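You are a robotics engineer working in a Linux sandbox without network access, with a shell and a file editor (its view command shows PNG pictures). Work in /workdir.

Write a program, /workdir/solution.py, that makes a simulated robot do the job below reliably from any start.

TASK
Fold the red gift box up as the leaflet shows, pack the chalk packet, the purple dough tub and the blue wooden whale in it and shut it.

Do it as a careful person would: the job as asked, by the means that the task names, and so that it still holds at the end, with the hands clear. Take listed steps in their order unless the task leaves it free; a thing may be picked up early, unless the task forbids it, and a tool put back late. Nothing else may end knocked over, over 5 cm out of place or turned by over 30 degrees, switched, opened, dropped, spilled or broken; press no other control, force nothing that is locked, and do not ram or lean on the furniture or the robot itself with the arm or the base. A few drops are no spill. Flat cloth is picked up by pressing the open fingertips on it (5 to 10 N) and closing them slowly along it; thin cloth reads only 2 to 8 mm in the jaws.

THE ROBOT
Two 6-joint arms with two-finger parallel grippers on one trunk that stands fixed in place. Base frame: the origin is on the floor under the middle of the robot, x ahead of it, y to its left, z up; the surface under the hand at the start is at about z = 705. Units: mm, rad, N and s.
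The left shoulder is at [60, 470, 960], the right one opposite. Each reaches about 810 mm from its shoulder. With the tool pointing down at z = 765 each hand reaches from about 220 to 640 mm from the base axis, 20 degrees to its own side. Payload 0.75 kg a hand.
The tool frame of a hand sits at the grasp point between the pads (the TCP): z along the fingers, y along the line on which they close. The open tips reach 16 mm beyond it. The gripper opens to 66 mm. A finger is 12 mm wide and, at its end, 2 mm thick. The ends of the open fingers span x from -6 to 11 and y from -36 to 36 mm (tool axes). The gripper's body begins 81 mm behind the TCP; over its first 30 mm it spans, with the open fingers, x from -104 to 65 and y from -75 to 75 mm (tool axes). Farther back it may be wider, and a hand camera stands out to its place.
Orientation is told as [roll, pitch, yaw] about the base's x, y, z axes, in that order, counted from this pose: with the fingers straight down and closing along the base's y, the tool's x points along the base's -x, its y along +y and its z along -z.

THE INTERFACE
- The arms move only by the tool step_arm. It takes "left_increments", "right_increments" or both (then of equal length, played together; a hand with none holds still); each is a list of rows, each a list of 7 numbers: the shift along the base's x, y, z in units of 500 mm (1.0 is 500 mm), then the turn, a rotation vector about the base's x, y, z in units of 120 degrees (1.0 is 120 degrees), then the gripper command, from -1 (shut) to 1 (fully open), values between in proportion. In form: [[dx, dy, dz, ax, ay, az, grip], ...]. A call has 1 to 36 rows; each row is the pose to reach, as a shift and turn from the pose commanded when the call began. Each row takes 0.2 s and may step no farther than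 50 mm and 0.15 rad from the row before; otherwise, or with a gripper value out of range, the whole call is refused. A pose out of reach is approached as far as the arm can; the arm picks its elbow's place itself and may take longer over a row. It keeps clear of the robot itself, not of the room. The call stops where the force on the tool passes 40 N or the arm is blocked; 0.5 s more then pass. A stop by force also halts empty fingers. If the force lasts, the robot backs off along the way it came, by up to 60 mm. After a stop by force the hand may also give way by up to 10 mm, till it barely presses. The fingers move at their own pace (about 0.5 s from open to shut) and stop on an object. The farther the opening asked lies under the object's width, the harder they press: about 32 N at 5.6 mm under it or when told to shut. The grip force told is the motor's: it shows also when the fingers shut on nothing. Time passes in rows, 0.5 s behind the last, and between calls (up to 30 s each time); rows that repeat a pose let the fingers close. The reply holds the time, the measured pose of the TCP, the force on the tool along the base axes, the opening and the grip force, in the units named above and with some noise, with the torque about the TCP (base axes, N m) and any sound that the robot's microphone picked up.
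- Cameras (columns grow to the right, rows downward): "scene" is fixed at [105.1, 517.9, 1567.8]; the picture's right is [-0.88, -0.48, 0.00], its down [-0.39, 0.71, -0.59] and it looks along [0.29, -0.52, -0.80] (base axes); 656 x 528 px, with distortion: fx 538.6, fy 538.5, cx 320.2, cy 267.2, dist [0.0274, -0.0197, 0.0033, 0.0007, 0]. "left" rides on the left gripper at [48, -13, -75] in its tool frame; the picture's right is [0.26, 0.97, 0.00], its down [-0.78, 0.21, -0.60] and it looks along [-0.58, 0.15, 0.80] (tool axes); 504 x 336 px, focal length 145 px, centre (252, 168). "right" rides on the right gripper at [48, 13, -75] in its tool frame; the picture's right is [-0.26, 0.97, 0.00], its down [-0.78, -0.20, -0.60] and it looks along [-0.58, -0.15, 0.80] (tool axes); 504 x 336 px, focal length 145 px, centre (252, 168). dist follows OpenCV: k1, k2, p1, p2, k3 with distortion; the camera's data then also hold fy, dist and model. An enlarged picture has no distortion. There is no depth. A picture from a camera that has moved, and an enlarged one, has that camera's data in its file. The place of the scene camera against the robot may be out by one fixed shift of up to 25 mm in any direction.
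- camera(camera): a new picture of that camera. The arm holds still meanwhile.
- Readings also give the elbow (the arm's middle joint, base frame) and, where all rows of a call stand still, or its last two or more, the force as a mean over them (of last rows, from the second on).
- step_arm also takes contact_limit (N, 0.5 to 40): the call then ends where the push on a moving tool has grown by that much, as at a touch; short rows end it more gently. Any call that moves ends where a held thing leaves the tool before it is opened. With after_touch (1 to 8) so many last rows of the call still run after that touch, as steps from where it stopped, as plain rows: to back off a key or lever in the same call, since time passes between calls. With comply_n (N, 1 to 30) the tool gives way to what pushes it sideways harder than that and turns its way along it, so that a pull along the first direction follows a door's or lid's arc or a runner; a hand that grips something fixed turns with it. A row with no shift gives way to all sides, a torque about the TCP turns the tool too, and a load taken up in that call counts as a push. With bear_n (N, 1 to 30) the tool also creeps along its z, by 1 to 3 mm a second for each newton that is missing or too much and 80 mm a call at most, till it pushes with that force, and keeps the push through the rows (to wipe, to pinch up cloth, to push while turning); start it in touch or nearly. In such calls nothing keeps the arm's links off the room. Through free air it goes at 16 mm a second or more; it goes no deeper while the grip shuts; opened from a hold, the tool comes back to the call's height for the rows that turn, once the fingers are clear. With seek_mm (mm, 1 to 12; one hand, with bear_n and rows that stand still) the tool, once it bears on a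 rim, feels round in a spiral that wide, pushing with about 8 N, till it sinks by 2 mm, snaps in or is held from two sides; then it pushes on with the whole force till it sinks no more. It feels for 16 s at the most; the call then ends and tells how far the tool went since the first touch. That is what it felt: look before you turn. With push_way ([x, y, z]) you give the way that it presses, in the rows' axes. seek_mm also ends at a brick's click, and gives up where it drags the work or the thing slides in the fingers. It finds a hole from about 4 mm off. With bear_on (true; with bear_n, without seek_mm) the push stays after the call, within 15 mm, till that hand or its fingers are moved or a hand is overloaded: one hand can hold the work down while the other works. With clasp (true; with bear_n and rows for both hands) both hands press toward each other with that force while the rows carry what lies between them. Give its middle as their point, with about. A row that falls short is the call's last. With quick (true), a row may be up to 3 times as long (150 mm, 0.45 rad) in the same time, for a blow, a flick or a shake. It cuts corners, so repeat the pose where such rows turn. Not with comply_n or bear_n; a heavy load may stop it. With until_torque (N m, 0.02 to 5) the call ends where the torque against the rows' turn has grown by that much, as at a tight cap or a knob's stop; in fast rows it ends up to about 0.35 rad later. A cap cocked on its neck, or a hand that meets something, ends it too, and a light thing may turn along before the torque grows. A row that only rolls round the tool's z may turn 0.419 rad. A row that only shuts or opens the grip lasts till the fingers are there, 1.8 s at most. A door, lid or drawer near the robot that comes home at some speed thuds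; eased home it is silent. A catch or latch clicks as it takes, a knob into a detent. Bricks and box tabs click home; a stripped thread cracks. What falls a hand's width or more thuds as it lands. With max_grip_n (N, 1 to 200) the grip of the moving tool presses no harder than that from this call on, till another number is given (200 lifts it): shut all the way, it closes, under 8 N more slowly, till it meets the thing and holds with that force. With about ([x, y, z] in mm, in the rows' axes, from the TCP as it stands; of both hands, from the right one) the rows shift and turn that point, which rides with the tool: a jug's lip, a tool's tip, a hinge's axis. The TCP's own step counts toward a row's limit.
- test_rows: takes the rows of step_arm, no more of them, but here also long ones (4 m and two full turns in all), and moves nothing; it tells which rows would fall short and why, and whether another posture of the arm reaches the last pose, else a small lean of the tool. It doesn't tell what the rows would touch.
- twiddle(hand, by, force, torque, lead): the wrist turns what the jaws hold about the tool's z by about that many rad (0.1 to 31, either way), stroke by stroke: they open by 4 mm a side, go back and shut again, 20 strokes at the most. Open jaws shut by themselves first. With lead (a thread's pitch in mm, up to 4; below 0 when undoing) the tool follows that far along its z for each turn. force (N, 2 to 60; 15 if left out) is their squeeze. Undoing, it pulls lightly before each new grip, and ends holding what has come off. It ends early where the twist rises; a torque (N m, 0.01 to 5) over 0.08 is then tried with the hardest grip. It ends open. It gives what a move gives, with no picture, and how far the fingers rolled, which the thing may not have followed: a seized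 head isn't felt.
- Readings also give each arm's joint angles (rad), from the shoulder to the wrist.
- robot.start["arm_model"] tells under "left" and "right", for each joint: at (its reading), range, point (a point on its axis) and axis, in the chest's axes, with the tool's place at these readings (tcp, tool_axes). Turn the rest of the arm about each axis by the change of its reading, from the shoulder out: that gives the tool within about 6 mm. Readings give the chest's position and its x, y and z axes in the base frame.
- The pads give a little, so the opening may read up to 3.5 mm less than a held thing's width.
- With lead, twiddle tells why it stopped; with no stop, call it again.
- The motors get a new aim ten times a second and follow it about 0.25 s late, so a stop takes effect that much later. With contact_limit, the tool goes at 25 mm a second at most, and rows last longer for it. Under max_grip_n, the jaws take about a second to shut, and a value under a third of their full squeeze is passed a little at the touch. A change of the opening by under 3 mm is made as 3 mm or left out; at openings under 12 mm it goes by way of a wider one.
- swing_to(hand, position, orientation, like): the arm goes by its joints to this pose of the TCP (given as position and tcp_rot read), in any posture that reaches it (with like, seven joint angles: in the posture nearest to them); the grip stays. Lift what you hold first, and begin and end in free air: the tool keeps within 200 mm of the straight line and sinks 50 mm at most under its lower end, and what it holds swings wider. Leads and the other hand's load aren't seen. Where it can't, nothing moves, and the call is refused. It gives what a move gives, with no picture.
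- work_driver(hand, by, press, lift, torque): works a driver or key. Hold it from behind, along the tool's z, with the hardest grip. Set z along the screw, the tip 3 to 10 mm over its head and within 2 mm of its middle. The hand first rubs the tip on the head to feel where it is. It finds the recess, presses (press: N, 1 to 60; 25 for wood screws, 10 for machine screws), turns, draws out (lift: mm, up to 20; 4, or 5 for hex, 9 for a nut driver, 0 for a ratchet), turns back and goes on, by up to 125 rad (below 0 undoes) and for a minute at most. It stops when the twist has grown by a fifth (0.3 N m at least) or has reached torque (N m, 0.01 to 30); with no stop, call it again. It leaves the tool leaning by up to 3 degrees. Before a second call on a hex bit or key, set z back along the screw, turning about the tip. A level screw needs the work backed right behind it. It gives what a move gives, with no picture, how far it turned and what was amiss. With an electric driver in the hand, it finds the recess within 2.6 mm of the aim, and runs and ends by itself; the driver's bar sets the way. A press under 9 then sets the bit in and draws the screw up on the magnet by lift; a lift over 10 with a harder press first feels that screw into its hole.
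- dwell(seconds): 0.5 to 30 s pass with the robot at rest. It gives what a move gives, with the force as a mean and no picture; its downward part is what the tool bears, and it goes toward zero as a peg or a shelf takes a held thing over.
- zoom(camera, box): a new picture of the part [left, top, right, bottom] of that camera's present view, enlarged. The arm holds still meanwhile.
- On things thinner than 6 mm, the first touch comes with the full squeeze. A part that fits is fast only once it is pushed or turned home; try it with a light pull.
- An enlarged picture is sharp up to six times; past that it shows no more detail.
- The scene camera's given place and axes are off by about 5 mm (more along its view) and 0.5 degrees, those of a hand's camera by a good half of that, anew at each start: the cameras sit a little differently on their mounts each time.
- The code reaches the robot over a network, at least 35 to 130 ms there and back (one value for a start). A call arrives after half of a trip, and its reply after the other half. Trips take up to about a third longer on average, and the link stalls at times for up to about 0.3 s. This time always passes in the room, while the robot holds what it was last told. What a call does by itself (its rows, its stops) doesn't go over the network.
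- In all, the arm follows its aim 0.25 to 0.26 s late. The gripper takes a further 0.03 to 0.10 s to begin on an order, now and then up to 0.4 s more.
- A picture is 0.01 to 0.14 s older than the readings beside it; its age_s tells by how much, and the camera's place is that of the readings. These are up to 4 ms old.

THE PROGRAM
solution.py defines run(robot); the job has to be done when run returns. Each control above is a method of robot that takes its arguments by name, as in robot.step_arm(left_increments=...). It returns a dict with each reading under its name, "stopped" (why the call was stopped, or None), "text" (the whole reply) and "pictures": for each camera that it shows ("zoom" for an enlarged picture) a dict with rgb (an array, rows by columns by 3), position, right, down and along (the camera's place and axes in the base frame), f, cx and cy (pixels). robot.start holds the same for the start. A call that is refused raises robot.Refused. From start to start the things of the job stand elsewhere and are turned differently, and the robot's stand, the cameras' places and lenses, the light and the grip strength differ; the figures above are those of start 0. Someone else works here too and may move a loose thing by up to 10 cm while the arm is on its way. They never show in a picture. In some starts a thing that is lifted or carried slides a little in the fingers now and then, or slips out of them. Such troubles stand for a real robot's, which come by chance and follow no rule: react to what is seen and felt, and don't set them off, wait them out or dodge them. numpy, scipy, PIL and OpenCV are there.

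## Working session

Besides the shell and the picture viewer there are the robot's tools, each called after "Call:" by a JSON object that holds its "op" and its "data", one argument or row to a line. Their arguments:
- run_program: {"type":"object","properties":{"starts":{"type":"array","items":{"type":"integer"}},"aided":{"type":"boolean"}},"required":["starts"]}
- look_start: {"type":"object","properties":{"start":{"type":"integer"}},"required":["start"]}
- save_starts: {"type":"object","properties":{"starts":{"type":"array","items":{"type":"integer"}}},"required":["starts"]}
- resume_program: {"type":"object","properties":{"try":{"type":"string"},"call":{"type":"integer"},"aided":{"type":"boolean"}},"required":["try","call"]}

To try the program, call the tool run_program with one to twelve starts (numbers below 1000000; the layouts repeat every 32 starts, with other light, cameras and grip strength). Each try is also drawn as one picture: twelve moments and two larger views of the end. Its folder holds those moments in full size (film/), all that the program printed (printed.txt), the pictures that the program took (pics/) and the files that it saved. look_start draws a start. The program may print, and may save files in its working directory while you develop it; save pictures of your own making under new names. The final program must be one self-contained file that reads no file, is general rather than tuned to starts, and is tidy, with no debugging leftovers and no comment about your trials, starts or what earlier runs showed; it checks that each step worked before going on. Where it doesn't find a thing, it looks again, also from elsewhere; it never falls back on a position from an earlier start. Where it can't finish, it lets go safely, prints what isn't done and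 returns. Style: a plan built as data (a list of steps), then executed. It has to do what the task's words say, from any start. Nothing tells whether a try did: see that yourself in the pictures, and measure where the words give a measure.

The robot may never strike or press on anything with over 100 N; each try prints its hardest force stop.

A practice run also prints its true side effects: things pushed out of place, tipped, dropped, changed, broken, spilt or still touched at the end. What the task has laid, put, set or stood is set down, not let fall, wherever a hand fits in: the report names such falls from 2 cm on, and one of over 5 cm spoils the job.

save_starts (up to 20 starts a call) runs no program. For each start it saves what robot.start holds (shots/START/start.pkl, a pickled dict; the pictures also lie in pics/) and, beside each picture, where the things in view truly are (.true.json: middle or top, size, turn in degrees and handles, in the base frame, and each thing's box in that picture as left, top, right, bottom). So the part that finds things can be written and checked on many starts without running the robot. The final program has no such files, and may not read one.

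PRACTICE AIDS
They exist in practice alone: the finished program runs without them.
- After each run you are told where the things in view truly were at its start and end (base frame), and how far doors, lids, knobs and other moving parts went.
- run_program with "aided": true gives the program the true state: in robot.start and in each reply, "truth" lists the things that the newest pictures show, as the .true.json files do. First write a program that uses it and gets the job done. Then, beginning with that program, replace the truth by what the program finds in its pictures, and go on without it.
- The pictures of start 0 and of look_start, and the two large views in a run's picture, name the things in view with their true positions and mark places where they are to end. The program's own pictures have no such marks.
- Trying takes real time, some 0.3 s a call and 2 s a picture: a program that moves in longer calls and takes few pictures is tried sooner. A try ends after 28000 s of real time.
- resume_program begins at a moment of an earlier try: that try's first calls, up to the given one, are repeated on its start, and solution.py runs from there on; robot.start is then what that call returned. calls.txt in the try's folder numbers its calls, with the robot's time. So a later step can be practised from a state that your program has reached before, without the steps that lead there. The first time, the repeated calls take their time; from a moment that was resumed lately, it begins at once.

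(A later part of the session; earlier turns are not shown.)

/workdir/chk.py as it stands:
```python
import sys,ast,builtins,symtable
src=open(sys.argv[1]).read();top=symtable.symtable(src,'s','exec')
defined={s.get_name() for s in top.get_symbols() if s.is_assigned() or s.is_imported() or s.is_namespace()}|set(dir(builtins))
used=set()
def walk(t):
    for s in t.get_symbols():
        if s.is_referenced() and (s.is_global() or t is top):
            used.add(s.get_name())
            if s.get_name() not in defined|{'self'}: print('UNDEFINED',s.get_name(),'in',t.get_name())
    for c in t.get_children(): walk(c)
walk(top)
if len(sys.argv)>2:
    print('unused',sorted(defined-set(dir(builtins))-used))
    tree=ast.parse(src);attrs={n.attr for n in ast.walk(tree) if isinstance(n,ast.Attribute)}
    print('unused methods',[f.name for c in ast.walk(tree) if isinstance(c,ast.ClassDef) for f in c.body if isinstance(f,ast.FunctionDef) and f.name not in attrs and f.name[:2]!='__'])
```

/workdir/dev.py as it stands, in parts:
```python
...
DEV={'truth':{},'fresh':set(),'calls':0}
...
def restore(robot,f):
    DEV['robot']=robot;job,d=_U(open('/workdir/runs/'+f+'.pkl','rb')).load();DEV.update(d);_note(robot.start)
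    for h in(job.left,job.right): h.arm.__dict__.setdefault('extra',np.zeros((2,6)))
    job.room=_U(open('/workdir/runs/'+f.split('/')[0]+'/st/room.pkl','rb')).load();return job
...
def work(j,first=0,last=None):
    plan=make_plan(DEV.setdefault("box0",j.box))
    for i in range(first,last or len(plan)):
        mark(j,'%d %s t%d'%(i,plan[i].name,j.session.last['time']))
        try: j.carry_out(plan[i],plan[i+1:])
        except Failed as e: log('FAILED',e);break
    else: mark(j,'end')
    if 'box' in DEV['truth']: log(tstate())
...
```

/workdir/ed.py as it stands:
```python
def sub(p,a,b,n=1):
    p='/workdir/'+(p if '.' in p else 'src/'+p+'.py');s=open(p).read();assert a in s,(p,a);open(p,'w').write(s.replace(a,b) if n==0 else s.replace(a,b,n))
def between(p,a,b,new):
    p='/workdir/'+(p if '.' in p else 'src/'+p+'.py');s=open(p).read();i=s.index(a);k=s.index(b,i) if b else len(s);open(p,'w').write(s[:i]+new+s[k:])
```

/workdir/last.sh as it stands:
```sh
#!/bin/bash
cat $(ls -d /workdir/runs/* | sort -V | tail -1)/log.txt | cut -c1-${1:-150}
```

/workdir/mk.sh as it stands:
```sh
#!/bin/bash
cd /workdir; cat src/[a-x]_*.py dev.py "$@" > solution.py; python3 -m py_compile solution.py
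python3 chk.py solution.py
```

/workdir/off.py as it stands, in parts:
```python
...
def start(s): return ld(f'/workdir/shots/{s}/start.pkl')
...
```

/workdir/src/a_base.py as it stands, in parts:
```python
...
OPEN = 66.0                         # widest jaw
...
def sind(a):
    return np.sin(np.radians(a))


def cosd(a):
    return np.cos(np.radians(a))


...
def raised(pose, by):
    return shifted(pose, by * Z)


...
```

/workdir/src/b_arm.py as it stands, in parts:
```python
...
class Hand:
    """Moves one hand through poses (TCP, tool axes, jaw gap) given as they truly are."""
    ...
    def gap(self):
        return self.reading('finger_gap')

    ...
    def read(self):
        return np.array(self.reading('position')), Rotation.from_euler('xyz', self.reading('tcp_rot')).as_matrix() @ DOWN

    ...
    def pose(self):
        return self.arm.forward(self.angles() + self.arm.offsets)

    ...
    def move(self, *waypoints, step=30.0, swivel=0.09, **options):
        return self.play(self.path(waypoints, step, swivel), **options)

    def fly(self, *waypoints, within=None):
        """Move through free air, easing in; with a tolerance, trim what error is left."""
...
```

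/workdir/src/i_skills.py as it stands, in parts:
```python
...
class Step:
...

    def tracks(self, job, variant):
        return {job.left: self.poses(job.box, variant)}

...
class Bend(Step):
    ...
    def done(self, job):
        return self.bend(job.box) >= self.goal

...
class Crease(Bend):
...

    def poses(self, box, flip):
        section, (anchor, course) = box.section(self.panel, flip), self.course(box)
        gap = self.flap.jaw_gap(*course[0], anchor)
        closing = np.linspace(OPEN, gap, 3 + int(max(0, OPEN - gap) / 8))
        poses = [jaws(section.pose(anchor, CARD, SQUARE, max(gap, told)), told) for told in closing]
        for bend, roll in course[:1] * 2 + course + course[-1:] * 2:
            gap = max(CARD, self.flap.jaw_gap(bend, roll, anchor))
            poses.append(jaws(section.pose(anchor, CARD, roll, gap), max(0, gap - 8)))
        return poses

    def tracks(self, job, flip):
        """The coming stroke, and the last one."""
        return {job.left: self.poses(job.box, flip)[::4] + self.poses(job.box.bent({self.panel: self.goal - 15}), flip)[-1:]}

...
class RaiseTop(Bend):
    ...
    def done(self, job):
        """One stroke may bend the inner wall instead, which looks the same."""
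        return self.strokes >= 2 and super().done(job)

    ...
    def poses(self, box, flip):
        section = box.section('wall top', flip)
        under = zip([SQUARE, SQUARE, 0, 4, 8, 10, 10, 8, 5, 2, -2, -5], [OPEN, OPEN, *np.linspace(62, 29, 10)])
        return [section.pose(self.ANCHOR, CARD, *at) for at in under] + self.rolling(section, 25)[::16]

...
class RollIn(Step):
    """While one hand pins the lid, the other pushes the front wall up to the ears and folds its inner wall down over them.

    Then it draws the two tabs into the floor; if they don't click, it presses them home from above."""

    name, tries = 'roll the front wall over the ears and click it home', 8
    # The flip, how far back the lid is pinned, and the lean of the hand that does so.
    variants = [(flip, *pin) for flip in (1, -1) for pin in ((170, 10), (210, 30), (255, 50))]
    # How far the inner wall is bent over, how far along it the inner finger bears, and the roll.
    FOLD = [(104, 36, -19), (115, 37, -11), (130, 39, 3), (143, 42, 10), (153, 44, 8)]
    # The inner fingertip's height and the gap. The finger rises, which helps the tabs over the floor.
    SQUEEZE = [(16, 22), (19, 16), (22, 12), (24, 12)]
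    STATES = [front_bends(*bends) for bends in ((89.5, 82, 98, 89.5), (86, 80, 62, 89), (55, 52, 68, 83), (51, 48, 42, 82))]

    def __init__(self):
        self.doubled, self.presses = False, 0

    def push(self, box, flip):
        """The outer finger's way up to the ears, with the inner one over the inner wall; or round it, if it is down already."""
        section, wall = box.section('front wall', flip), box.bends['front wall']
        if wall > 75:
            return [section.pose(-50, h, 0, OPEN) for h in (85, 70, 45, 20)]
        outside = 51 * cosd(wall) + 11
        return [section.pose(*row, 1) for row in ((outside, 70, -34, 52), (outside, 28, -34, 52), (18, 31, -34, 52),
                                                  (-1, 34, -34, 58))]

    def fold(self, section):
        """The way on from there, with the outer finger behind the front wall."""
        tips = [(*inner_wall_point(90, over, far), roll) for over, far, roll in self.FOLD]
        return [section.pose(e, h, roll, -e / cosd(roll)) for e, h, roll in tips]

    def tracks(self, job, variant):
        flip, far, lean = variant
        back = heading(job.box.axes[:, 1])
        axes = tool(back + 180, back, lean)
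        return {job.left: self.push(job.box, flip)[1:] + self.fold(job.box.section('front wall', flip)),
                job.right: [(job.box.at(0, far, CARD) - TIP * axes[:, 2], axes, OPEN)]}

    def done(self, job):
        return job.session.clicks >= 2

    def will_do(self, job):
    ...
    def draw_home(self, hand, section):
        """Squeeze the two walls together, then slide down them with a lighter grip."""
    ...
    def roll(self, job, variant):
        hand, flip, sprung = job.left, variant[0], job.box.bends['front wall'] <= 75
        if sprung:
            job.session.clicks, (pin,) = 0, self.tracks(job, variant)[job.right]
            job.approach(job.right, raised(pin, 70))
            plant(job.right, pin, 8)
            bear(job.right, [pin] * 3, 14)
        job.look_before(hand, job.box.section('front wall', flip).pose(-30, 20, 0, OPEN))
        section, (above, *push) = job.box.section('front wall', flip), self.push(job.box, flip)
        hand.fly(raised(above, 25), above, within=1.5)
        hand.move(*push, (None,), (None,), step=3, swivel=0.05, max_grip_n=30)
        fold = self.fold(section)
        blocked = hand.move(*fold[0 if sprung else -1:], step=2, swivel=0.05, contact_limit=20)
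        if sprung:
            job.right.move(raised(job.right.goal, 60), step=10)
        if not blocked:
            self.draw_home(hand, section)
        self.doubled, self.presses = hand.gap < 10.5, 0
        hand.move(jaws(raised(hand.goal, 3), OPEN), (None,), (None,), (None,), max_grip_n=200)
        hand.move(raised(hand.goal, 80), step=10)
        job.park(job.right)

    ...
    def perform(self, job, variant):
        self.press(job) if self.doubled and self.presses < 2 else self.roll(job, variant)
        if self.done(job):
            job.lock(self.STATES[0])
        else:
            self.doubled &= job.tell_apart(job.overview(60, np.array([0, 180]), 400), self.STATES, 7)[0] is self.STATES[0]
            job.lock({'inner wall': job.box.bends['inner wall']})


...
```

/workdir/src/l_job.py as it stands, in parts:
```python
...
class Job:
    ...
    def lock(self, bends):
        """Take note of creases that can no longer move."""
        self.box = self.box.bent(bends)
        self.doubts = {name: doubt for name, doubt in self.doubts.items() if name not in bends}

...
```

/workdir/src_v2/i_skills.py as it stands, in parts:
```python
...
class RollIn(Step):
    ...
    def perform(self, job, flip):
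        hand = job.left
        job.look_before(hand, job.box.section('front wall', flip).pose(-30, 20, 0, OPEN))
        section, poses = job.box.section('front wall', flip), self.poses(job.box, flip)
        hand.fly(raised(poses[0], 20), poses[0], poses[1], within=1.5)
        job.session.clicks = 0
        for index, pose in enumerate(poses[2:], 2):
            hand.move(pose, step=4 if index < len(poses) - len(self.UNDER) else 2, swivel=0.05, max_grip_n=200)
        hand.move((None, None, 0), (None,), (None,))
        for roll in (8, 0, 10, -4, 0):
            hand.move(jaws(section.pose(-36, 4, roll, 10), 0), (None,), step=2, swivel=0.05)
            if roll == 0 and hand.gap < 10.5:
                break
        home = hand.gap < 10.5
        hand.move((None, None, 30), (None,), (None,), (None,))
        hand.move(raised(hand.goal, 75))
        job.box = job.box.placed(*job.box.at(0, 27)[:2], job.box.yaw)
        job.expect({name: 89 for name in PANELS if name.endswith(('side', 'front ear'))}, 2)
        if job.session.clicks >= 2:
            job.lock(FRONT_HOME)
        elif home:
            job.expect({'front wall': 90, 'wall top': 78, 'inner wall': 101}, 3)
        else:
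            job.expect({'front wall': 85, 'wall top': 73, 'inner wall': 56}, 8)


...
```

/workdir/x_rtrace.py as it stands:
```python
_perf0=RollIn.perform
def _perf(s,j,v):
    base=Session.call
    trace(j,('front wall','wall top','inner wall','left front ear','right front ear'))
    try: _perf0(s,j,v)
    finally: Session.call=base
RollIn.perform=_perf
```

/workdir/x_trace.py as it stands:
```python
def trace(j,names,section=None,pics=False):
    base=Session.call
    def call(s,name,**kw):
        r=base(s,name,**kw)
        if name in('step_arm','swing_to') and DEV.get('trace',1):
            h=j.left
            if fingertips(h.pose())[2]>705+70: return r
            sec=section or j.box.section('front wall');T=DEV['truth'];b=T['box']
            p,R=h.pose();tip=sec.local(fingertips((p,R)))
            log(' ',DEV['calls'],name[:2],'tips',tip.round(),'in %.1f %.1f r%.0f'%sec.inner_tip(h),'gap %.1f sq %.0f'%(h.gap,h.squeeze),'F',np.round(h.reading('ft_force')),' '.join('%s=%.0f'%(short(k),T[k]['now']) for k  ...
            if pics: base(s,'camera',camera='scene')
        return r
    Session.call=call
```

Call:
{"op": "resume_program", "data": {
  "try": "117_start18",
  "call": 450,
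  "aided": true
}}

```text
start 18: the program ran to its end; ended at 1357 s after 244 calls; force stops 3, the hardest at 40 N; side effects: none; picture: runs/125_start18/film.png
truly, at the start (base frame, mm): red gift box middle [308.0, 161.0, 706.0], turned -148.0 degrees; chalk packet middle [402.0, -308.0, 720.0], turned -103.0 degrees; red gift box inside top [309.0, 159.0, 708.0], turned -148.0 degrees; purple dough tub middle [317.0, -291.0, 725.0], turned -108.0 degrees; blue wooden whale middle [242.0, -250.0, 720.0], turned -116.0 degrees; red gift box back wall middle [361.0, 74.0, 706.0], turned to -0.0 degrees (shut 90.0, open 0.0); tray of presents middle [320.0, -281.0, 712.0], turned -108.0 degrees; red gift box right back ear middle [261.0, 13.0, 706.0], turned to 0.0 degrees (shut 90.0, open 0.0); red gift box lid middle [412.0, -9.0, 706.0], turned to 0.0 degrees (shut 90.0, open 0.0); red gift box left back ear middle [461.0, 136.0, 706.0], turned to 0.0 degrees (shut 90.0, open 0.0); red gift box right side middle [208.0, 100.0, 706.0], turned to 0.0 degrees (shut 90.0, open 0.0); red gift box right lid wing middle [323.0, -67.0, 706.0], turned to 0.0 degrees (shut 90.0, open 0.0); red gift box left side middle [408.0, 222.0, 706.0], turned to 0.0 degrees (shut 90.0, open 0.0); red gift box left lid wing middle [505.0, 44.0, 706.0], turned to 0.0 degrees (shut 90.0, open 0.0); red gift box front wall middle [254.0, 248.0, 706.0], turned to -0.0 degrees (shut 90.0, open 0.0); red gift box lid flap middle [461.0, -88.0, 706.0], turned to 0.0 degrees (shut 90.0, open 0.0)
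truly, at the end (base frame, mm): red gift box middle [356.0, 204.0, 707.0], turned 173.0 degrees; chalk packet middle [402.0, -308.0, 720.0], turned -103.0 degrees; red gift box inside top [355.0, 202.0, 708.0], turned 173.0 degrees; purple dough tub middle [317.0, -291.0, 725.0], turned -108.0 degrees; blue wooden whale middle [242.0, -250.0, 720.0], turned -116.0 degrees; glockenspiel mallet middle [462.0, -520.0, 713.0], turned -90.0 degrees; red gift box right back ear middle [279.0, 134.0, 735.0], turned to 77.3 degrees (shut 90.0, open 0.0); red gift box left back ear middle [411.0, 114.0, 734.0], turned to 71.7 degrees (shut 90.0, open 0.0); red gift box right side middle [262.0, 216.0, 732.0], turned to 83.0 degrees (shut 90.0, open 0.0); red gift box inner wall middle [367.0, 288.0, 760.0], turned to 77.8 degrees (shut 90.0, open 0.0); red gift box back wall middle [342.0, 102.0, 707.0], turned to -0.0 degrees (shut 90.0, open 0.0); red gift box left side middle [449.0, 191.0, 732.0], turned to 85.0 degrees (shut 90.0, open 0.0); toy glockenspiel middle [550.0, -520.0, 718.0], turned -90.0 degrees; red gift box lid middle [330.0, 6.0, 706.0], turned to 0.0 degrees (shut 90.0, open 0.0); red gift box right front ear middle [301.0, 289.0, 735.0], turned to 81.7 degrees (shut 90.0, open 0.0); red gift box wall top middle [370.0, 312.0, 750.0], turned to 34.4 degrees (shut 90.0, open 0.0)
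truly, parts that move: red gift box back wall turns from 90 (shut) to 0 (open) degrees: -0 at the start, -1.6 to 3.5 on the way, -0 at the end; red gift box right back ear turns from 90 (shut) to 0 (open) degrees: 0 at the start, -7.1 to 144.5 on the way, 77.3 at the end; red gift box lid turns from 90 (shut) to 0 (open) degrees: 0 at the start, -0.9 to 2.9 on the way, 0 at the end; red gift box left back ear turns from 90 (shut) to 0 (open) degrees: 0 at the start, -18.5 to 133.5 on the way, 71.7 at the end; red gift box right side turns from 90 (shut) to 0 (open) degrees: 0 at the start, 0 to 139.5 on the way, 83 at the end; red gift box right lid wing turns from 90 (shut) to 0 (open) degrees: 0 at the start, 0 to 0.2 on the way, 0.2 at the end; red gift box left side turns from 90 (shut) to 0 (open) degrees: 0 at the start, 0 to 142.7 on the way, 85 at the end; red gift box left lid wing turns from 90 (shut) to 0 (open) degrees: 0 at the start, 0 to 0.3 on the way, 0.3 at the end
```

```bash
cd /workdir && ./last.sh 200 | sed 's/  */ /g; s/tips \[[^]]*\]//' | head -60
```

```text
== mark 450 11 roll the front wall over the ears and click it home t928
 try (1, 255, 50) ease 1.9
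 l 461 0.99 369,234/175 [6 6 0] iw=37/43 lfe=71/81 
 465 st  in -41.8 65.4 r-34 gap 58.2 sq 5 F [-1. 4. -0.] fw=66 wt=41 iw=53 lfe=83 rfe=82 @365,227,710 t3 
 466 st  in -34.7 16.6 r8 gap 39.8 sq 29 F [ 2. -1. 6.] fw=84 wt=10 iw=120 lfe=89 rfe=89 @365,227,707 t0 
 467 st  in -34.7 16.1 r8 gap 39.7 sq 27 F [ 1. -1. 5.] fw=84 wt=10 iw=120 lfe=89 rfe=89 @364,227,707 t0 
 468 st  in -29.1 15.7 r8 gap 39.0 sq 33 F [ 1. -1. -0.] fw=84 wt=10 iw=122 lfe=89 rfe=89 @362,233,707 t0 
 469 st  in -25.9 16.6 r8 gap 39.0 sq 32 F [ 1. -2. -0.] fw=84 wt=9 iw=122 lfe=89 rfe=89 @362,236,707 t0 
 470 st  in -24.2 18.9 r8 gap 39.0 sq 33 F [ 2. -1. 0.] fw=84 wt=9 iw=122 lfe=89 rfe=89 @362,238,709 t1 
 471 st  in -23.4 21.1 r8 gap 39.0 sq 32 F [ 1. -1. 1.] fw=84 wt=9 iw=122 lfe=89 rfe=89 @363,239,711 t1 
 472 st  in -22.6 22.7 r0 gap 39.0 sq 32 F [ 2. -1. 0.] fw=82 wt=4 iw=122 lfe=89 rfe=89 @361,242,709 t0 
 473 st  in -23.2 24.1 r-4 gap 40.2 sq 16 F [ 2. -2. -0.] fw=81 wt=10 iw=115 lfe=89 rfe=89 @362,241,711 t3 
 474 st  in -22.5 4.5 r-4 gap 37.4 sq 12 F [-7. 2. 27.] fw=80 wt=21 iw=106 lfe=89 rfe=89 @361,244,706 t0 
 475 st  in -35.9 6.9 r-4 gap 65.9 sq 0 F [-1. -1. -2.] fw=45 wt=24 iw=72 lfe=82 rfe=80 @359,224,706 t0 
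 told 3 0.95 iw=72 lbe=72 lfe=82 ls=85 rbe=78 rfe=80 rs=83 @358,222,707 y174 t0
 S 485 0.98 364,226/174 [6 4 2] fw=42/? wt=58/? iw=42/72 rs=83/83 rfe=80/80 ls=87/85 lfe=76/? 
 try (1, 210, 30) ease 1.9
 l 493 1.00 364,229/174 [5 5 1] wt=58/25 iw=42/72 lfe=76/82 
 495 st  in -43.5 64.2 r-34 gap 58.9 sq 1 F [-0. 3. -1.] fw=57 wt=36 iw=72 lfe=84 rfe=83 @359,223,716 t5 
 496 st  in -31.9 12.3 r8 gap 40.5 sq 31 F [1. 2. 2.] fw=79 wt=10 iw=111 lfe=89 rfe=89 @358,223,709 t2 
 497 st  in -33.9 11.7 r8 gap 40.5 sq 30 F [-0. 0. 2.] fw=79 wt=10 iw=111 lfe=89 rfe=89 @357,221,709 t2 
 498 st  in -30.0 12.0 r8 gap 40.5 sq 30 F [ 1. -2. 0.] fw=79 wt=10 iw=111 lfe=89 rfe=89 @356,225,709 t2 
 499 st  in -25.7 14.6 r8 gap 40.5 sq 30 F [ 0. -0. 0.] fw=79 wt=10 iw=111 lfe=89 rfe=89 @355,229,711 t2 
 500 st  in -24.8 17.7 r8 gap 40.5 sq 31 F [ 2. -1. 0.] fw=79 wt=10 iw=110 lfe=89 rfe=89 @355,231,713 t3 
 501 st  in -24.1 19.9 r8 gap 40.5 sq 30 F [ 2. -1. -0.] fw=79 wt=10 iw=110 lfe=89 rfe=89 @356,232,715 t3 
 502 st  in -24.9 21.6 r-0 gap 40.5 sq 30 F [ 2. -2. -0.] fw=74 wt=7 iw=110 lfe=88 rfe=88 @358,232,712 t3 
 503 st  in -24.3 23.7 r-4 gap 41.1 sq 15 F [ 2. -0. 0.] fw=71 wt=10 iw=107 lfe=88 rfe=88 @359,233,712 t3 
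 504 st  in -22.4 3.6 r-4 gap 39.4 sq 13 F [-7. 3. 23.] fw=72 wt=18 iw=103 lfe=88 rfe=88 @355,234,706 t0 
 505 st  in -33.9 5.5 r-4 gap 65.9 sq 0 F [ 1. -0. -1.] fw=45 wt=24 iw=72 lfe=82 rfe=80 @354,219,706 t0 
 told 3 0.95 iw=72 lbe=72 ls=85 rbe=78 rfe=80 rs=83 wt=24 @354,218,707 y174 t0
 S 515 0.97 359,222/173 [6 4 2] fw=42/? wt=57/? iw=42/72 rs=83/83 rfe=78/80 ls=86/85 lfe=75/? 
 try (1, 210, 30) ease 2.0
 l 523 0.99 359,225/173 [5 5 1] wt=57/24 iw=42/72 lfe=75/82 
 525 st  in -42.4 63.2 r-33 gap 59.2 sq 1 F [ 0. 4. -1.] fw=65 wt=35 iw=72 lfe=85 rfe=85 @354,219,711 t3 
 526 st  in -31.1 14.1 r8 gap 31.2 sq 12 F [ 2. -1. -0.] fw=88 wt=16 iw=127 lfe=90 rfe=90 @353,219,712 t3 
 527 st  in -30.2 13.9 r8 gap 29.6 sq 8 F [ 1. -0. -0.] fw=88 wt=28 iw=120 lfe=90 rfe=90 @353,219,714 t3 
 528 st  in -20.4 13.7 r8 gap 21.8 sq 29 F [ 1. -1. -2.] fw=90 wt=26 iw=133 lfe=90 rfe=90 @352,222,712 t4 
 529 st  in -17.0 15.9 r8 gap 21.1 sq 28 F [ 2. -1. 1.] fw=90 wt=28 iw=132 lfe=90 rfe=90 @351,225,715 t3 
 530 st  in -15.1 17.9 r8 gap 21.1 sq 27 F [ 2. -1. 1.] fw=90 wt=28 iw=132 lfe=90 rfe=90 @351,227,717 t4 
 531 st  in -15.1 20.2 r8 gap 21.1 sq 27 F [ 2. -1. -0.] fw=90 wt=28 iw=132 lfe=90 rfe=90 @351,227,719 t4 
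 532 st  in -14.4 21.8 r0 gap 21.1 sq 27 F [ 2. -1. 0.] fw=90 wt=28 iw=132 lfe=90 rfe=90 @352,227,729 t5 
 533 st  in -13.6 21.7 r-4 gap 21.1 sq 14 F [ 2. -1. -0.] fw=90 wt=28 iw=132 lfe=90 rfe=90 @353,228,733 t8 
 call 534 step_arm row 8 passed its limit at 40 N 
 534 st  in -13.5 3.2 r-4 gap 20.3 sq 13 F [-0. -1. 4.] fw=90 wt=30 iw=132 lfe=90 rfe=90 @347,229,706 t0 STOP
 535 st  in -37.4 20.7 r-4 gap 65.9 sq 0 F [ 0. 1. -2.] fw=55 wt=30 iw=78 lfe=84 rfe=83 @352,225,706 t0 
 told 2 0.91 iw=78 lbe=72 ls=85 rbe=78 rfe=82 rs=83 wt=30 @351,218,707 y174 t0
 S 545 0.98 357,221/173 [7 3 0] fw=49/? wt=41/30 iw=68/78 rs=83/83 rfe=83/82 ls=86/85 lfe=83/? 
 try (1, 210, 30) ease 2.0
 l 557 1.00 357,225/173 [5 5 1] wt=44/30 iw=68/78 rfe=83/82 lfe=83/83 
 559 st  in -44.4 64.1 r-34 gap 57.6 sq 1 F [ 1. 4. -1.] fw=81 wt=32 iw=76 lfe=88 rfe=88 @352,219,707 t1 
 call 560 step_arm row 22 the held thing left the tool; C=M 
 560 st  in -27.9 16.5 r8 gap 28.8 sq 3 F [-0. -1. 2.] fw=90 wt=48 iw=107 lfe=91 rfe=91 @352,219,706 t0 STOP
 561 st  in -27.6 16.6 r8 gap 28.5 sq 1 F [ 1. -1. 1.] fw=89 wt=49 iw=107 lfe=90 rfe=90 @352,218,707 t0 
 562 st  in -14.3 18.4 r8 gap 9.9 sq 7 F [ 2. -2. -2.] fw=90 wt=60 iw=119 lfe=90 rfe=90 @352,215,707 t0 
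 563 st  in -13.1 22.6 r8 gap 9.0 sq 21 F [ 1. -3. -2.] fw=90 wt=61 iw=119 lfe=90 rfe=90 @352,216,709 t2 
 564 st  in -11.2 25.1 r8 gap 8.6 sq 33 F [ 1. -1. -1.] fw=90 wt=60 iw=119 lfe=90 rfe=90 @353,218,710 t3 
 565 st  in -10.0 27.7 r8 gap 8.3 sq 33 F [ 2. -1. -1.] fw=90 wt=60 iw=119 lfe=90 rfe=90 @353,219,711 t4 
 566 st  in -8.2 26.9 r-0 gap 8.0 sq 34 F [ 1. -1. -2.] fw=90 wt=60 iw=120 lfe=90 rfe=90 @353,220,715 t1 
 567 st  in -8.2 27.1 r-4 gap 8.3 sq 15 F [ 3. -0. -3.] fw=90 wt=60 iw=120 lfe=90 rfe=90 @354,220,720 t4 
 568 st  in -8.0 3.6 r-4 gap 9.0 sq 13 F [-5. 3. 27.] fw=90 wt=62 iw=117 lfe=90 rfe=90 @350,222,707 t0 
```

```bash
cd /workdir && python3 - <<'E'
from ed import *
sub('i_skills','''    # How far the inner wall is bent over, how far along it the inner finger bears, and the roll.
    FOLD = [(104, 36, -19), (115, 37, -11), (130, 39, 3), (143, 42, 10), (153, 44, 8)]
''','''    # The outer fingertip's e and h, the roll and the gap. While it holds the wall up, it is aimed beyond it.
    FOLD = [(-8, 38, 0, OPEN), (-8, 41, -15, OPEN), (-8, 41, -29, OPEN), (-8, 41, -29, 48), (-8, 41, -11, 43),
            (-6, 40, -2, 42), (-3, 37, 8, 38), (0, 29, 10, 32), (1, 19, 8, 27)]
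''')
between('i_skills',"    def push(self, box, flip):","    def tracks(self, job, variant):\n        flip, far",'''    def poses(self, box, flip):
        """Down behind the wall and on through the fold; or just round the two walls, if the inner one is down already."""
        section, wall = box.section('front wall', flip), box.bends['front wall']
        if wall > 75:
            return [section.pose(16, h, 0, OPEN, 1) for h in (85, 45, 20)] + [section.pose(*self.FOLD[-1], 1)]
        outside, top = 51 * cosd(wall) + 9, 51 * sind(wall)
        return [section.pose(*row, 1) for row in [(outside - 8, 90, 8, OPEN), (outside, top - 6, 8, OPEN), *self.FOLD]]

''')
sub('i_skills',"self.push(job.box, flip)[1:] + self.fold(job.box.section('front wall', flip)),","self.poses(job.box, flip)[1:],")
between('i_skills',"        section, (above, *push)","        self.doubled, self.presses = hand.gap",'''        above, *poses = self.poses(job.box, flip)
        hand.fly(raised(above, 10), above, within=1.5)
        stopped = hand.move(*poses, (None,), step=3, swivel=0.05, max_grip_n=14)
        if sprung:
            job.right.move(raised(job.right.goal, 60), step=10)
        if not stopped and hand.gap < 33:
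            self.draw_home(hand, job.box.section('front wall', flip))
''')
sub('i_skills',"(outside - 8, 90, 8, OPEN), (outside, top - 6, 8, OPEN)","(outside - 3, 90, 8, OPEN), (outside, top - 6, 8, OPEN)")
E
cat >> x_rtrace.py <<'E'
_mv0=Hand.move
def _mv(h,*w,**o):
    if DEV.get('each') and len(w)>6:
        for x in w:
            st=_mv0(h,x,**o)
            if st: return st
    else: return _mv0(h,*w,**o)
Hand.move=_mv
E
cat > r.py <<'E'
def run(robot):
    j=restore(robot,open('/workdir/arg').read().strip());DEV['each']=1;RollIn.tries=2;work(j,11,12)
E
./mk.sh x_trace.py x_rtrace.py r.py
```

```text
(no output)
```

Call:
{"op": "resume_program", "data": {
  "try": "117_start18",
  "call": 450,
  "aided": true
}}

```text
start 18: the program ran to its end; ended at 1014 s after 53 calls; force stops 0; side effects: none; picture: runs/126_start18/film.png
truly, at the start (base frame, mm): red gift box middle [308.0, 161.0, 706.0], turned -148.0 degrees; chalk packet middle [402.0, -308.0, 720.0], turned -103.0 degrees; red gift box inside top [309.0, 159.0, 708.0], turned -148.0 degrees; purple dough tub middle [317.0, -291.0, 725.0], turned -108.0 degrees; blue wooden whale middle [242.0, -250.0, 720.0], turned -116.0 degrees; red gift box back wall middle [361.0, 74.0, 706.0], turned to -0.0 degrees (shut 90.0, open 0.0); tray of presents middle [320.0, -281.0, 712.0], turned -108.0 degrees; red gift box right back ear middle [261.0, 13.0, 706.0], turned to 0.0 degrees (shut 90.0, open 0.0); red gift box lid middle [412.0, -9.0, 706.0], turned to 0.0 degrees (shut 90.0, open 0.0); red gift box left back ear middle [461.0, 136.0, 706.0], turned to 0.0 degrees (shut 90.0, open 0.0); red gift box right side middle [208.0, 100.0, 706.0], turned to 0.0 degrees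 (shut 90.0, open 0.0); red gift box right lid wing middle [323.0, -67.0, 706.0], turned to 0.0 degrees (shut 90.0, open 0.0); red gift box left side middle [408.0, 222.0, 706.0], turned to 0.0 degrees (shut 90.0, open 0.0); red gift box left lid wing middle [505.0, 44.0, 706.0], turned to 0.0 degrees (shut 90.0, open 0.0); red gift box front wall middle [254.0, 248.0, 706.0], turned to -0.0 degrees (shut 90.0, open 0.0); red gift box lid flap middle [461.0, -88.0, 706.0], turned to 0.0 degrees (shut 90.0, open 0.0)
truly, at the end (base frame, mm): red gift box middle [363.0, 221.0, 707.0], turned 175.0 degrees; chalk packet middle [402.0, -308.0, 720.0], turned -103.0 degrees; red gift box inside top [363.0, 219.0, 708.0], turned 175.0 degrees; purple dough tub middle [317.0, -291.0, 725.0], turned -108.0 degrees; blue wooden whale middle [242.0, -250.0, 720.0], turned -116.0 degrees; glockenspiel mallet middle [462.0, -520.0, 713.0], turned -90.0 degrees; red gift box right back ear middle [293.0, 148.0, 732.0], turned to 77.9 degrees (shut 90.0, open 0.0); red gift box left back ear middle [420.0, 134.0, 732.0], turned to 72.3 degrees (shut 90.0, open 0.0); red gift box back wall middle [354.0, 119.0, 707.0], turned to -0.1 degrees (shut 90.0, open 0.0); red gift box right side middle [272.0, 229.0, 732.0], turned to 89.3 degrees (shut 90.0, open 0.0); red gift box wall top middle [370.0, 294.0, 758.0], turned to 90.5 degrees (shut 90.0, open 0.0); red gift box lid middle [346.0, 22.0, 706.0], turned to 0.1 degrees (shut 90.0, open 0.0); red gift box left side middle [455.0, 213.0, 732.0], turned to 89.3 degrees (shut 90.0, open 0.0); toy glockenspiel middle [550.0, -520.0, 718.0], turned -90.0 degrees; red gift box right lid wing middle [239.0, 29.0, 707.0], turned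 to 0.1 degrees (shut 90.0, open 0.0); red gift box inner wall middle [370.0, 290.0, 732.0], turned to 88.7 degrees (shut 90.0, open 0.0)
truly, parts that move: red gift box back wall turns from 90 (shut) to 0 (open) degrees: -0 at the start, -1.2 to 2.1 on the way, -0.1 at the end; red gift box right back ear turns from 90 (shut) to 0 (open) degrees: 0 at the start, 0 to 78.1 on the way, 77.9 at the end; red gift box lid turns from 90 (shut) to 0 (open) degrees: 0 at the start, -0.2 to 0.1 on the way, 0.1 at the end; red gift box left back ear turns from 90 (shut) to 0 (open) degrees: 0 at the start, 0 to 72.5 on the way, 72.3 at the end; red gift box right side turns from 90 (shut) to 0 (open) degrees: 0 at the start, 0 to 89.3 on the way, 89.3 at the end; red gift box right lid wing turns from 90 (shut) to 0 (open) degrees: 0 at the start, 0 to 0.1 on the way, 0.1 at the end; red gift box left side turns from 90 (shut) to 0 (open) degrees: 0 at the start, 0 to 89.3 on the way, 89.3 at the end; red gift box left lid wing turns from 90 (shut) to 0 (open) degrees: 0 at the start, 0 to 0.3 on the way, 0.3 at the end
```

```bash
cd /workdir && ./last.sh 200 | sed 's/  */ /g; s/tips \[[^]]*\]//' | head -36
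```

```text
== mark 450 11 roll the front wall over the ears and click it home t928
 try (1, 255, 50) ease 1.9
 l 461 0.99 369,234/175 [6 6 0] iw=37/43 lfe=71/81 
 463 st  in -22.9 23.0 r8 gap 65.9 sq 0 F [-1. 0. 1.] fw=43 iw=43 lfe=81 rfe=77 @364,228,706 t0 
 464 st  in -65.4 35.8 r1 gap 65.9 sq 0 F [ 1. 4. -2.] fw=88 iw=43 lfe=92 rfe=104 @364,228,707 t0 
 465 st  in -65.5 55.0 r-15 gap 65.9 sq 0 F [ 1. 4. -0.] fw=90 iw=43 lfe=94 rfe=104 @364,228,708 t1 
 466 st  in -60.2 72.0 r-29 gap 65.9 sq 0 F [0. 3. 2.] fw=89 iw=43 lfe=94 rfe=103 @365,228,708 t1 
 467 st  in -46.1 65.5 r-29 gap 48.3 sq 1 F [1. 2. 1.] fw=90 iw=48 lfe=95 rfe=100 @365,227,709 t2 
 468 st  in -44.7 51.9 r-11 gap 42.7 sq 2 F [-2. 4. 10.] fw=91 iw=72 lfe=96 rfe=99 @365,227,706 t0 
 469 st  in -44.4 42.6 r-2 gap 42.6 sq 1 F [-1. 2. 3.] fw=90 iw=72 lfe=93 rfe=93 @365,227,706 t0 
 470 st  in -39.2 33.8 r8 gap 38.2 sq 4 F [-2. 1. 5.] fw=91 iw=87 lfe=93 rfe=93 @365,227,706 t0 
 471 st  in -32.7 27.9 r10 gap 32.3 sq 3 F [-0. 1. 9.] fw=90 iw=97 lfe=92 rfe=92 @365,227,706 t0 
 call 472 step_arm row 4 the held thing left the tool; C=M 
 472 st  in -25.3 17.3 r8 gap 25.6 sq 2 F [ 1. -1. 1.] fw=89 iw=93 lfe=90 rfe=90 @365,227,706 t0 STOP
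 473 st  in -24.7 17.4 r8 gap 25.4 sq 2 F [-0. 1. 0.] fw=89 iw=92 lfe=90 rfe=90 @365,227,707 t0 
 474 st  in -25.0 17.6 r8 gap 25.4 sq 2 F [-0. -0. -1.] fw=89 iw=92 lfe=90 rfe=90 @366,227,707 t0 
 call 475 step_arm row 4 the held thing left the tool; C=M 
 475 st  in -19.0 20.6 r7 gap 12.6 sq 0 F [ 2. -1. 0.] fw=90 iw=109 lfe=90 rfe=90 @366,221,706 t0 STOP
 476 st  in -15.8 25.7 r7 gap 9.0 sq 27 F [ 2. -2. 1.] fw=90 iw=109 lfe=90 rfe=90 @368,222,709 t2 
 477 st  in -11.6 28.3 r8 gap 8.8 sq 27 F [ 1. -1. -1.] fw=90 iw=109 lfe=90 rfe=90 @367,227,711 t3 
 478 st  in -11.5 28.3 r8 gap 8.6 sq 27 F [ 2. -1. 1.] fw=90 iw=109 lfe=90 rfe=90 @367,227,711 t3 
 479 st  in -8.9 26.7 r-0 gap 8.3 sq 26 F [ 2. -2. -2.] fw=90 iw=110 lfe=90 rfe=90 @366,229,712 t0 
 480 st  in -8.6 26.7 r-4 gap 8.3 sq 24 F [ 2. -0. -2.] fw=90 iw=110 lfe=90 rfe=90 @367,228,717 t4 
 481 st  in -9.4 4.8 r-4 gap 9.0 sq 14 F [-6. 2. 31.] fw=90 iw=101 lfe=90 rfe=90 @363,229,707 t0 
 482 st  in -38.3 10.9 r-4 gap 65.9 sq 0 F [ 1. -0. -1.] fw=90 iw=100 lfe=90 rfe=90 @364,220,706 t0 
 told 0 0.98 fw=90 iw=100 lbe=72 ls=89 rbe=78 rfe=90 rs=89 wt=79 @364,220,706 y175 t0
 S 492 1.00 370,223/174 [7 3 1] fw=90/? wt=78/79 rs=89/89 rfe=89/? ls=90/89 lfe=90/? 
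 try (1, 210, 30) ease 1.9
 l 495 1.00 368,223/174 [5 3 0] wt=73/79 rfe=89/90 lfe=90/90 
 496 st  in -2.9 64.0 r0 gap 65.9 sq 0 F [ 0. -0. 0.] fw=90 wt=79 iw=100 lfe=90 rfe=90 @364,220,706 t0 
 497 st  in -3.0 64.5 r-0 gap 65.9 sq 0 F [-2. 1. 0.] fw=90 wt=79 iw=100 lfe=90 rfe=90 @364,220,706 t0 
 call 498 step_arm None ['heard: click, click']
 498 st  in -3.0 56.8 r0 gap 65.9 sq 0 F [-1. 1. 15.] fw=90 wt=81 iw=98 lfe=90 rfe=90 @364,220,706 t0 
 499 st  in -4.3 55.8 r-0 gap 65.4 sq 0 F [-3. 0. 30.] fw=90 wt=90 iw=89 lfe=90 rfe=90 @364,220,706 t0 
 S 503 0.99 369,224/174 [6 4 0] wt=82/90 iw=98/89 
== mark 503 end
```

```bash
cd /workdir && python3 - <<'E'
from ed import *
sub('i_skills',"        return job.session.clicks >= 2\n","        return job.session.clicks >= 2 and self.presses > 0\n")
sub('i_skills',"Then it draws the two tabs into the floor; if they don't click, it presses them home from above.","Then it draws the two tabs into the floor, and presses them home from above.")
sub('i_skills',"""        if self.done(job):
            job.lock(self.STATES[0])
        else:
            self.doubled""","""        if job.session.clicks >= 2:
            self.doubled = True
            job.lock(self.STATES[0])
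        else:
            self.doubled""")
sub('i_skills',"(89.5, 82, 98, 89.5)","(89.5, 85, 95, 89.5)")
E
cat > r.py <<'E'
def run(robot):
    import glob
    f=[f for f in open('/workdir/arg').read().split() if np.allclose(restore(robot,f).session.last['left_position'],robot.start['left_position'],atol=1)][0]
    DEV['truth']={};j=restore(robot,f);RollIn.tries=4;work(j,11,12)
E
echo 117_start34/st/417 117_start7/st/419 117_start0/st/387 > arg;./mk.sh x_trace.py x_rtrace.py r.py
```

```text
(no output)
```

Call:
{"op": "resume_program", "data": {
  "try": "117_start34",
  "call": 417,
  "aided": true
}}

```text
start 34: the program ran to its end; ended at 1027 s after 63 calls; force stops 0; side effects: none; picture: runs/127_start34/film.png
truly, at the start (base frame, mm): red gift box middle [489.0, 360.0, 706.0], turned 161.0 degrees; chalk packet middle [572.0, -105.0, 720.0], turned -92.0 degrees; red gift box inside top [488.0, 358.0, 708.0], turned 161.0 degrees; purple dough tub middle [486.0, -104.0, 725.0], turned -97.0 degrees; blue wooden whale middle [405.0, -79.0, 720.0], turned -105.0 degrees; dial middle [635.0, -760.0, 753.0], turned to 0.0 degrees (shut 0.0, open 355.0); kitchen timer middle [635.0, -760.0, 722.0], turned -100.0 degrees; sponge middle [635.0, -585.0, 721.0]; table lamp switch middle [761.0, -720.0, 797.0], slid to -0.0 (shut 0.0, open 2.0); red gift box right back ear middle [345.0, 301.0, 706.0], turned to 0.0 degrees (shut 90.0, open 0.0); right birch drawer middle [481.0, -599.0, 591.0], slid to 0.0 (shut 0.0, open 304.0); red gift box back wall middle [456.0, 263.0, 706.0], turned to -0.0 degrees (shut 90.0, open 0.0); red gift box right lid wing middle [323.0, 202.0, 706.0], turned to 0.0 degrees (shut 90.0, open 0.0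); red gift box right side middle [378.0, 398.0, 706.0], turned to 0.0 degrees (shut 90.0, open 0.0); red gift box lid middle [425.0, 171.0, 706.0], turned to -0.0 degrees (shut 90.0, open 0.0); red gift box left back ear middle [567.0, 226.0, 706.0], turned to 0.0 degrees (shut 90.0, open 0.0)
truly, at the end (base frame, mm): red gift box middle [529.0, 310.0, 707.0], turned 139.0 degrees; chalk packet middle [572.0, -105.0, 720.0], turned -92.0 degrees; red gift box inside top [528.0, 309.0, 708.0], turned 139.0 degrees; purple dough tub middle [486.0, -104.0, 725.0], turned -97.0 degrees; blue wooden whale middle [405.0, -79.0, 720.0], turned -105.0 degrees; red gift box right back ear middle [430.0, 293.0, 732.0], turned to 81.0 degrees (shut 90.0, open 0.0); red gift box left back ear middle [525.0, 207.0, 732.0], turned to 74.0 degrees (shut 90.0, open 0.0); red gift box wall top middle [577.0, 366.0, 758.0], turned to 90.4 degrees (shut 90.0, open 0.0); red gift box right side middle [459.0, 370.0, 732.0], turned to 89.2 degrees (shut 90.0, open 0.0); red gift box back wall middle [462.0, 233.0, 707.0], turned to -0.1 degrees (shut 90.0, open 0.0); red gift box left side middle [598.0, 250.0, 732.0], turned to 89.2 degrees (shut 90.0, open 0.0); red gift box lid middle [399.0, 159.0, 706.0], turned to 0.1 degrees (shut 90.0, open 0.0); red gift box inner wall middle [575.0, 363.0, 732.0], turned to 88.8 degrees (shut 90.0, open 0.0); red gift box front wall middle [579.0, 368.0, 732.0], turned to 89.4 degrees (shut 90.0, open 0.0); red gift box right front ear middle [530.0, 407.0, 732.0], turned to 89.6 degrees (shut 90.0, open 0.0); red gift box right lid wing middle [316.0, 227.0, 707.0], turned to 0.4 degrees (shut 90.0, open 0.0)
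truly, parts that move: dial turns from 0 (shut) to 355 (open) degrees: 0 at the start, 0 to 0 on the way, 0 at the end; table lamp switch slides from 0 (shut) to 2 (open) mm: -0 at the start, -0 to -0 on the way, -0 at the end; red gift box right back ear turns from 90 (shut) to 0 (open) degrees: 0 at the start, -6.7 to 147.3 on the way, 81 at the end; right birch drawer slides from 0 (shut) to 304 (open) mm: 0 at the start, 0 to 0 on the way, 0 at the end; red gift box back wall turns from 90 (shut) to 0 (open) degrees: -0 at the start, -1.2 to 0.2 on the way, -0.1 at the end; red gift box right lid wing turns from 90 (shut) to 0 (open) degrees: 0 at the start, 0 to 0.4 on the way, 0.4 at the end; red gift box right side turns from 90 (shut) to 0 (open) degrees: 0 at the start, 0 to 139 on the way, 89.2 at the end; red gift box lid turns from 90 (shut) to 0 (open) degrees: -0 at the start, -0.5 to 2.7 on the way, 0.1 at the end
```

Call:
{"op": "resume_program", "data": {
  "try": "117_start0",
  "call": 387,
  "aided": true
}}

```text
start 0: the program ran to its end; ended at 916 s after 40 calls; force stops 0; side effects: none; picture: runs/128_start0/film.png
truly, at the start (base frame, mm): red gift box middle [416.0, 193.0, 706.0], turned 176.0 degrees; chalk packet middle [476.0, -270.0, 720.0], turned -85.0 degrees; red gift box inside top [416.0, 192.0, 708.0], turned 176.0 degrees; purple dough tub middle [390.0, -280.0, 725.0], turned -90.0 degrees; blue wooden whale middle [307.0, -265.0, 720.0], turned -98.0 degrees; red gift box back wall middle [409.0, 91.0, 706.0], turned to -0.0 degrees (shut 90.0, open 0.0); red gift box right back ear middle [293.0, 100.0, 706.0], turned to 0.0 degrees (shut 90.0, open 0.0); red gift box right side middle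 [299.0, 201.0, 706.0], turned to 0.0 degrees (shut 90.0, open 0.0); red gift box lid middle [403.0, -6.0, 706.0], turned to 0.0 degrees (shut 90.0, open 0.0); red gift box left back ear middle [526.0, 84.0, 706.0], turned to 0.0 degrees (shut 90.0, open 0.0); red gift box left side middle [533.0, 186.0, 706.0], turned to 0.0 degrees (shut 90.0, open 0.0); red gift box right lid wing middle [296.0, -2.0, 706.0], turned to 0.0 degrees (shut 90.0, open 0.0); red gift box front wall middle [423.0, 295.0, 706.0], turned to -0.0 degrees (shut 90.0, open 0.0); red gift box left lid wing middle [509.0, -16.0, 706.0], turned to 0.0 degrees (shut 90.0, open 0.0); tray of presents middle [390.0, -270.0, 712.0], turned -90.0 degrees; red gift box wall top middle [425.0, 324.0, 706.0], turned to -0.0 degrees (shut 90.0, open 0.0)
truly, at the end (base frame, mm): red gift box middle [396.0, 175.0, 707.0], turned 177.0 degrees; chalk packet middle [476.0, -270.0, 720.0], turned -85.0 degrees; red gift box inside top [396.0, 173.0, 708.0], turned 177.0 degrees; purple dough tub middle [390.0, -280.0, 725.0], turned -90.0 degrees; blue wooden whale middle [307.0, -265.0, 720.0], turned -98.0 degrees; red gift box right back ear middle [328.0, 98.0, 732.0], turned to 76.1 degrees (shut 90.0, open 0.0); red gift box left back ear middle [456.0, 89.0, 732.0], turned to 71.0 degrees (shut 90.0, open 0.0); red gift box right side middle [304.0, 180.0, 732.0], turned to 89.2 degrees (shut 90.0, open 0.0); red gift box wall top middle [400.0, 248.0, 758.0], turned to 89.3 degrees (shut 90.0, open 0.0); glockenspiel mallet middle [512.0, -520.0, 713.0], turned -90.0 degrees; red gift box back wall middle [390.0, 73.0, 707.0], turned to -0.0 degrees (shut 90.0, open 0.0); red gift box left side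 middle [488.0, 170.0, 732.0], turned to 89.2 degrees (shut 90.0, open 0.0); red gift box inner wall middle [400.0, 244.0, 732.0], turned to 89.9 degrees (shut 90.0, open 0.0); red gift box right front ear middle [338.0, 252.0, 732.0], turned to 89.6 degrees (shut 90.0, open 0.0); red gift box front wall middle [400.0, 252.0, 732.0], turned to 89.4 degrees (shut 90.0, open 0.0); red gift box lid middle [385.0, -24.0, 706.0], turned to 0.0 degrees (shut 90.0, open 0.0)
truly, parts that move: red gift box back wall turns from 90 (shut) to 0 (open) degrees: -0 at the start, -1.3 to 2.2 on the way, -0 at the end; red gift box right back ear turns from 90 (shut) to 0 (open) degrees: 0 at the start, -14.5 to 141.7 on the way, 76.1 at the end; red gift box right side turns from 90 (shut) to 0 (open) degrees: 0 at the start, 0 to 141.5 on the way, 89.2 at the end; red gift box lid turns from 90 (shut) to 0 (open) degrees: 0 at the start, -0.8 to 0.3 on the way, 0 at the end; red gift box left back ear turns from 90 (shut) to 0 (open) degrees: 0 at the start, -25.8 to 130.7 on the way, 71 at the end; red gift box left side turns from 90 (shut) to 0 (open) degrees: 0 at the start, 0 to 145.4 on the way, 89.2 at the end; red gift box right lid wing turns from 90 (shut) to 0 (open) degrees: 0 at the start, 0 to 0.2 on the way, 0.1 at the end; red gift box front wall turns from 90 (shut) to 0 (open) degrees: -0 at the start, -0.2 to 91.1 on the way, 89.4 at the end
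```

```bash
cd /workdir && for r in 127 128; do cat runs/${r}_*/log.txt | sed 's/  */ /g; s/tips \[[^]]*\]//; s/F \[[^]]*\]//' | cut -c1-130 | head -26; done
```

```text
== mark 417 11 roll the front wall over the ears and click it home t919
 move [470. 438. 168.] [530. 318. 498.] 7
 l 420 0.94 471,439/168 [-3 6 0] fw=45/50 wt=45/39 rfe=73/81 lfe=68/78 
 S 430 0.96 530,324/138 [-2 7 -2] wt=45/39 lfe=67/78 
 try (1, 255, 50) ease 0.7
 l 441 0.98 527,323/138 [-5 5 1] fw=44/50 wt=45/39 rfe=75/81 lfe=67/78 
 445 st  in -54.1 33.9 r2 gap 65.9 sq 0  fw=81 wt=39 iw=38 lfe=87 rfe=88 @532,318,707 t0 
 446 st  in -37.5 27.0 r9 gap 47.7 sq 13  fw=84 wt=41 iw=87 lfe=89 rfe=89 @531,317,707 t0 
 447 st  in -29.1 14.9 r8 gap 36.6 sq 6  fw=87 wt=56 iw=91 lfe=89 rfe=89 @533,316,709 t2 
 call 448 step_arm row 3 the held thing left the tool; C=M 
 448 st  in -22.7 15.6 r8 gap 26.6 sq 2  fw=88 wt=67 iw=92 lfe=90 rfe=90 @533,315,713 t4 STOP
 449 st  in -22.6 15.7 r8 gap 26.6 sq 2  fw=88 wt=67 iw=92 lfe=90 rfe=90 @533,315,713 t4 
 call 450 step_arm row 3 the held thing left the tool; C=M 
 450 st  in -12.8 17.4 r8 gap 10.4 sq 2  fw=90 wt=72 iw=108 lfe=90 rfe=90 @530,310,714 t4 STOP
 451 st  in -5.9 25.4 r9 gap 8.5 sq 21  fw=90 wt=71 iw=109 lfe=90 rfe=90 @537,312,719 t6 
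 452 st  in -4.9 26.3 r9 gap 8.1 sq 32  fw=90 wt=70 iw=110 lfe=90 rfe=90 @537,313,719 t7 
 453 st  in -4.2 32.3 r9 gap 8.1 sq 33  fw=90 wt=69 iw=111 lfe=90 rfe=90 @539,313,724 t7 
 454 st  in -1.7 35.7 r1 gap 8.1 sq 33  fw=90 wt=68 iw=112 lfe=90 rfe=90 @541,314,736 t1 
 455 st  in -2.3 34.9 r-3 gap 8.5 sq 15  fw=90 wt=68 iw=112 lfe=90 rfe=90 @540,313,739 t3 
 456 st  in -7.4 2.6 r-4 gap 8.9 sq 12  fw=90 wt=72 iw=108 lfe=90 rfe=90 @532,314,707 t1 
 457 st  in -31.9 7.3 r-3 gap 65.9 sq 0  fw=90 wt=72 iw=107 lfe=90 rfe=90 @528,310,706 t0 
 told 0 0.99 fw=90 iw=107 lbe=74 lfe=90 ls=88 rbe=81 rfe=90 rs=88 wt=72 @528,310,706 y139 t0
 S 467 0.98 526,317/139 [-2 7 2] fw=91/90 wt=80/72 iw=95/107 rs=90/88 rfe=90/90 ls=88/88 lfe=81/? 
 try (1, 255, 50) ease 0.7
 l 470 0.97 525,320/139 [-2 11 2] wt=76/72 iw=95/107 rfe=83/90 lfe=83/90 
 471 st  in -3.9 66.6 r-0 gap 65.9 sq 0  fw=90 wt=72 iw=107 lfe=90 rfe=90 @528,310,706 t0 
== mark 387 11 roll the front wall over the ears and click it home t843
 try (1, 210, 30) ease 2.0
 l 396 0.99 389,182/177 [-6 -5 1] lfe=75/84 
 398 st  in -62.5 33.8 r2 gap 66.0 sq 0  fw=88 wt=43 iw=37 lfe=90 rfe=99 @396,187,707 t0 
 399 st  in -39.1 24.9 r10 gap 46.2 sq 11  fw=86 wt=48 iw=84 lfe=89 rfe=89 @396,186,706 t0 
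 400 st  in -27.8 14.8 r8 gap 31.5 sq 4  fw=88 wt=71 iw=84 lfe=89 rfe=89 @396,186,709 t2 
 call 401 step_arm row 2 the held thing left the tool; C=M 
 401 st  in -24.9 14.3 r8 gap 26.8 sq 1  fw=88 wt=78 iw=83 lfe=90 rfe=90 @395,185,709 t2 STOP
 402 st  in -25.0 14.4 r8 gap 26.8 sq 2  fw=88 wt=78 iw=83 lfe=90 rfe=90 @395,185,709 t2 
 call 403 step_arm row 3 the held thing left the tool; C=M 
 403 st  in -17.3 18.3 r8 gap 12.0 sq 6  fw=90 wt=70 iw=108 lfe=90 rfe=90 @396,178,707 t0 STOP
 404 st  in -14.5 24.4 r8 gap 8.8 sq 28  fw=90 wt=72 iw=108 lfe=90 rfe=90 @396,179,710 t2 
 405 st  in -12.3 27.0 r8 gap 8.5 sq 27  fw=90 wt=71 iw=109 lfe=90 rfe=90 @397,182,711 t3 
 406 st  in -12.0 27.0 r7 gap 8.5 sq 27  fw=90 wt=71 iw=109 lfe=90 rfe=90 @397,182,711 t3 
 407 st  in -10.8 26.8 r-0 gap 8.2 sq 26  fw=90 wt=69 iw=111 lfe=90 rfe=90 @398,182,715 t1 
 408 st  in -11.2 27.3 r-4 gap 8.5 sq 14  fw=90 wt=69 iw=111 lfe=90 rfe=90 @397,181,720 t4 
 call 409 step_arm None ['heard: click, click']
 409 st  in -10.4 2.7 r-4 gap 8.8 sq 14  fw=90 wt=80 iw=100 lfe=90 rfe=90 @393,183,708 t1 
 410 st  in -39.1 6.3 r-4 gap 65.8 sq 0  fw=90 wt=80 iw=99 lfe=90 rfe=90 @395,176,706 t0 
 S 417 0.99 387,171/176 [-7 -4 0] wt=85/80 
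 try (1, 210, 30) ease 2.0
 l 420 0.99 388,170/176 [-6 -5 3] wt=85/80 
 421 st  in -2.5 65.1 r-0 gap 65.8 sq 0  fw=90 wt=80 iw=99 lfe=90 rfe=90 @395,176,706 t0 
 422 st  in -1.0 53.5 r0 gap 66.0 sq 1  fw=90 wt=80 iw=99 lfe=90 rfe=90 @395,176,706 t0 
 423 st  in -2.3 51.9 r0 gap 64.2 sq 0  fw=91 wt=89 iw=90 lfe=90 rfe=90 @395,176,706 t0 
 S 427 1.00 388,170/176 [-8 -4 -1] iw=95/90 
```

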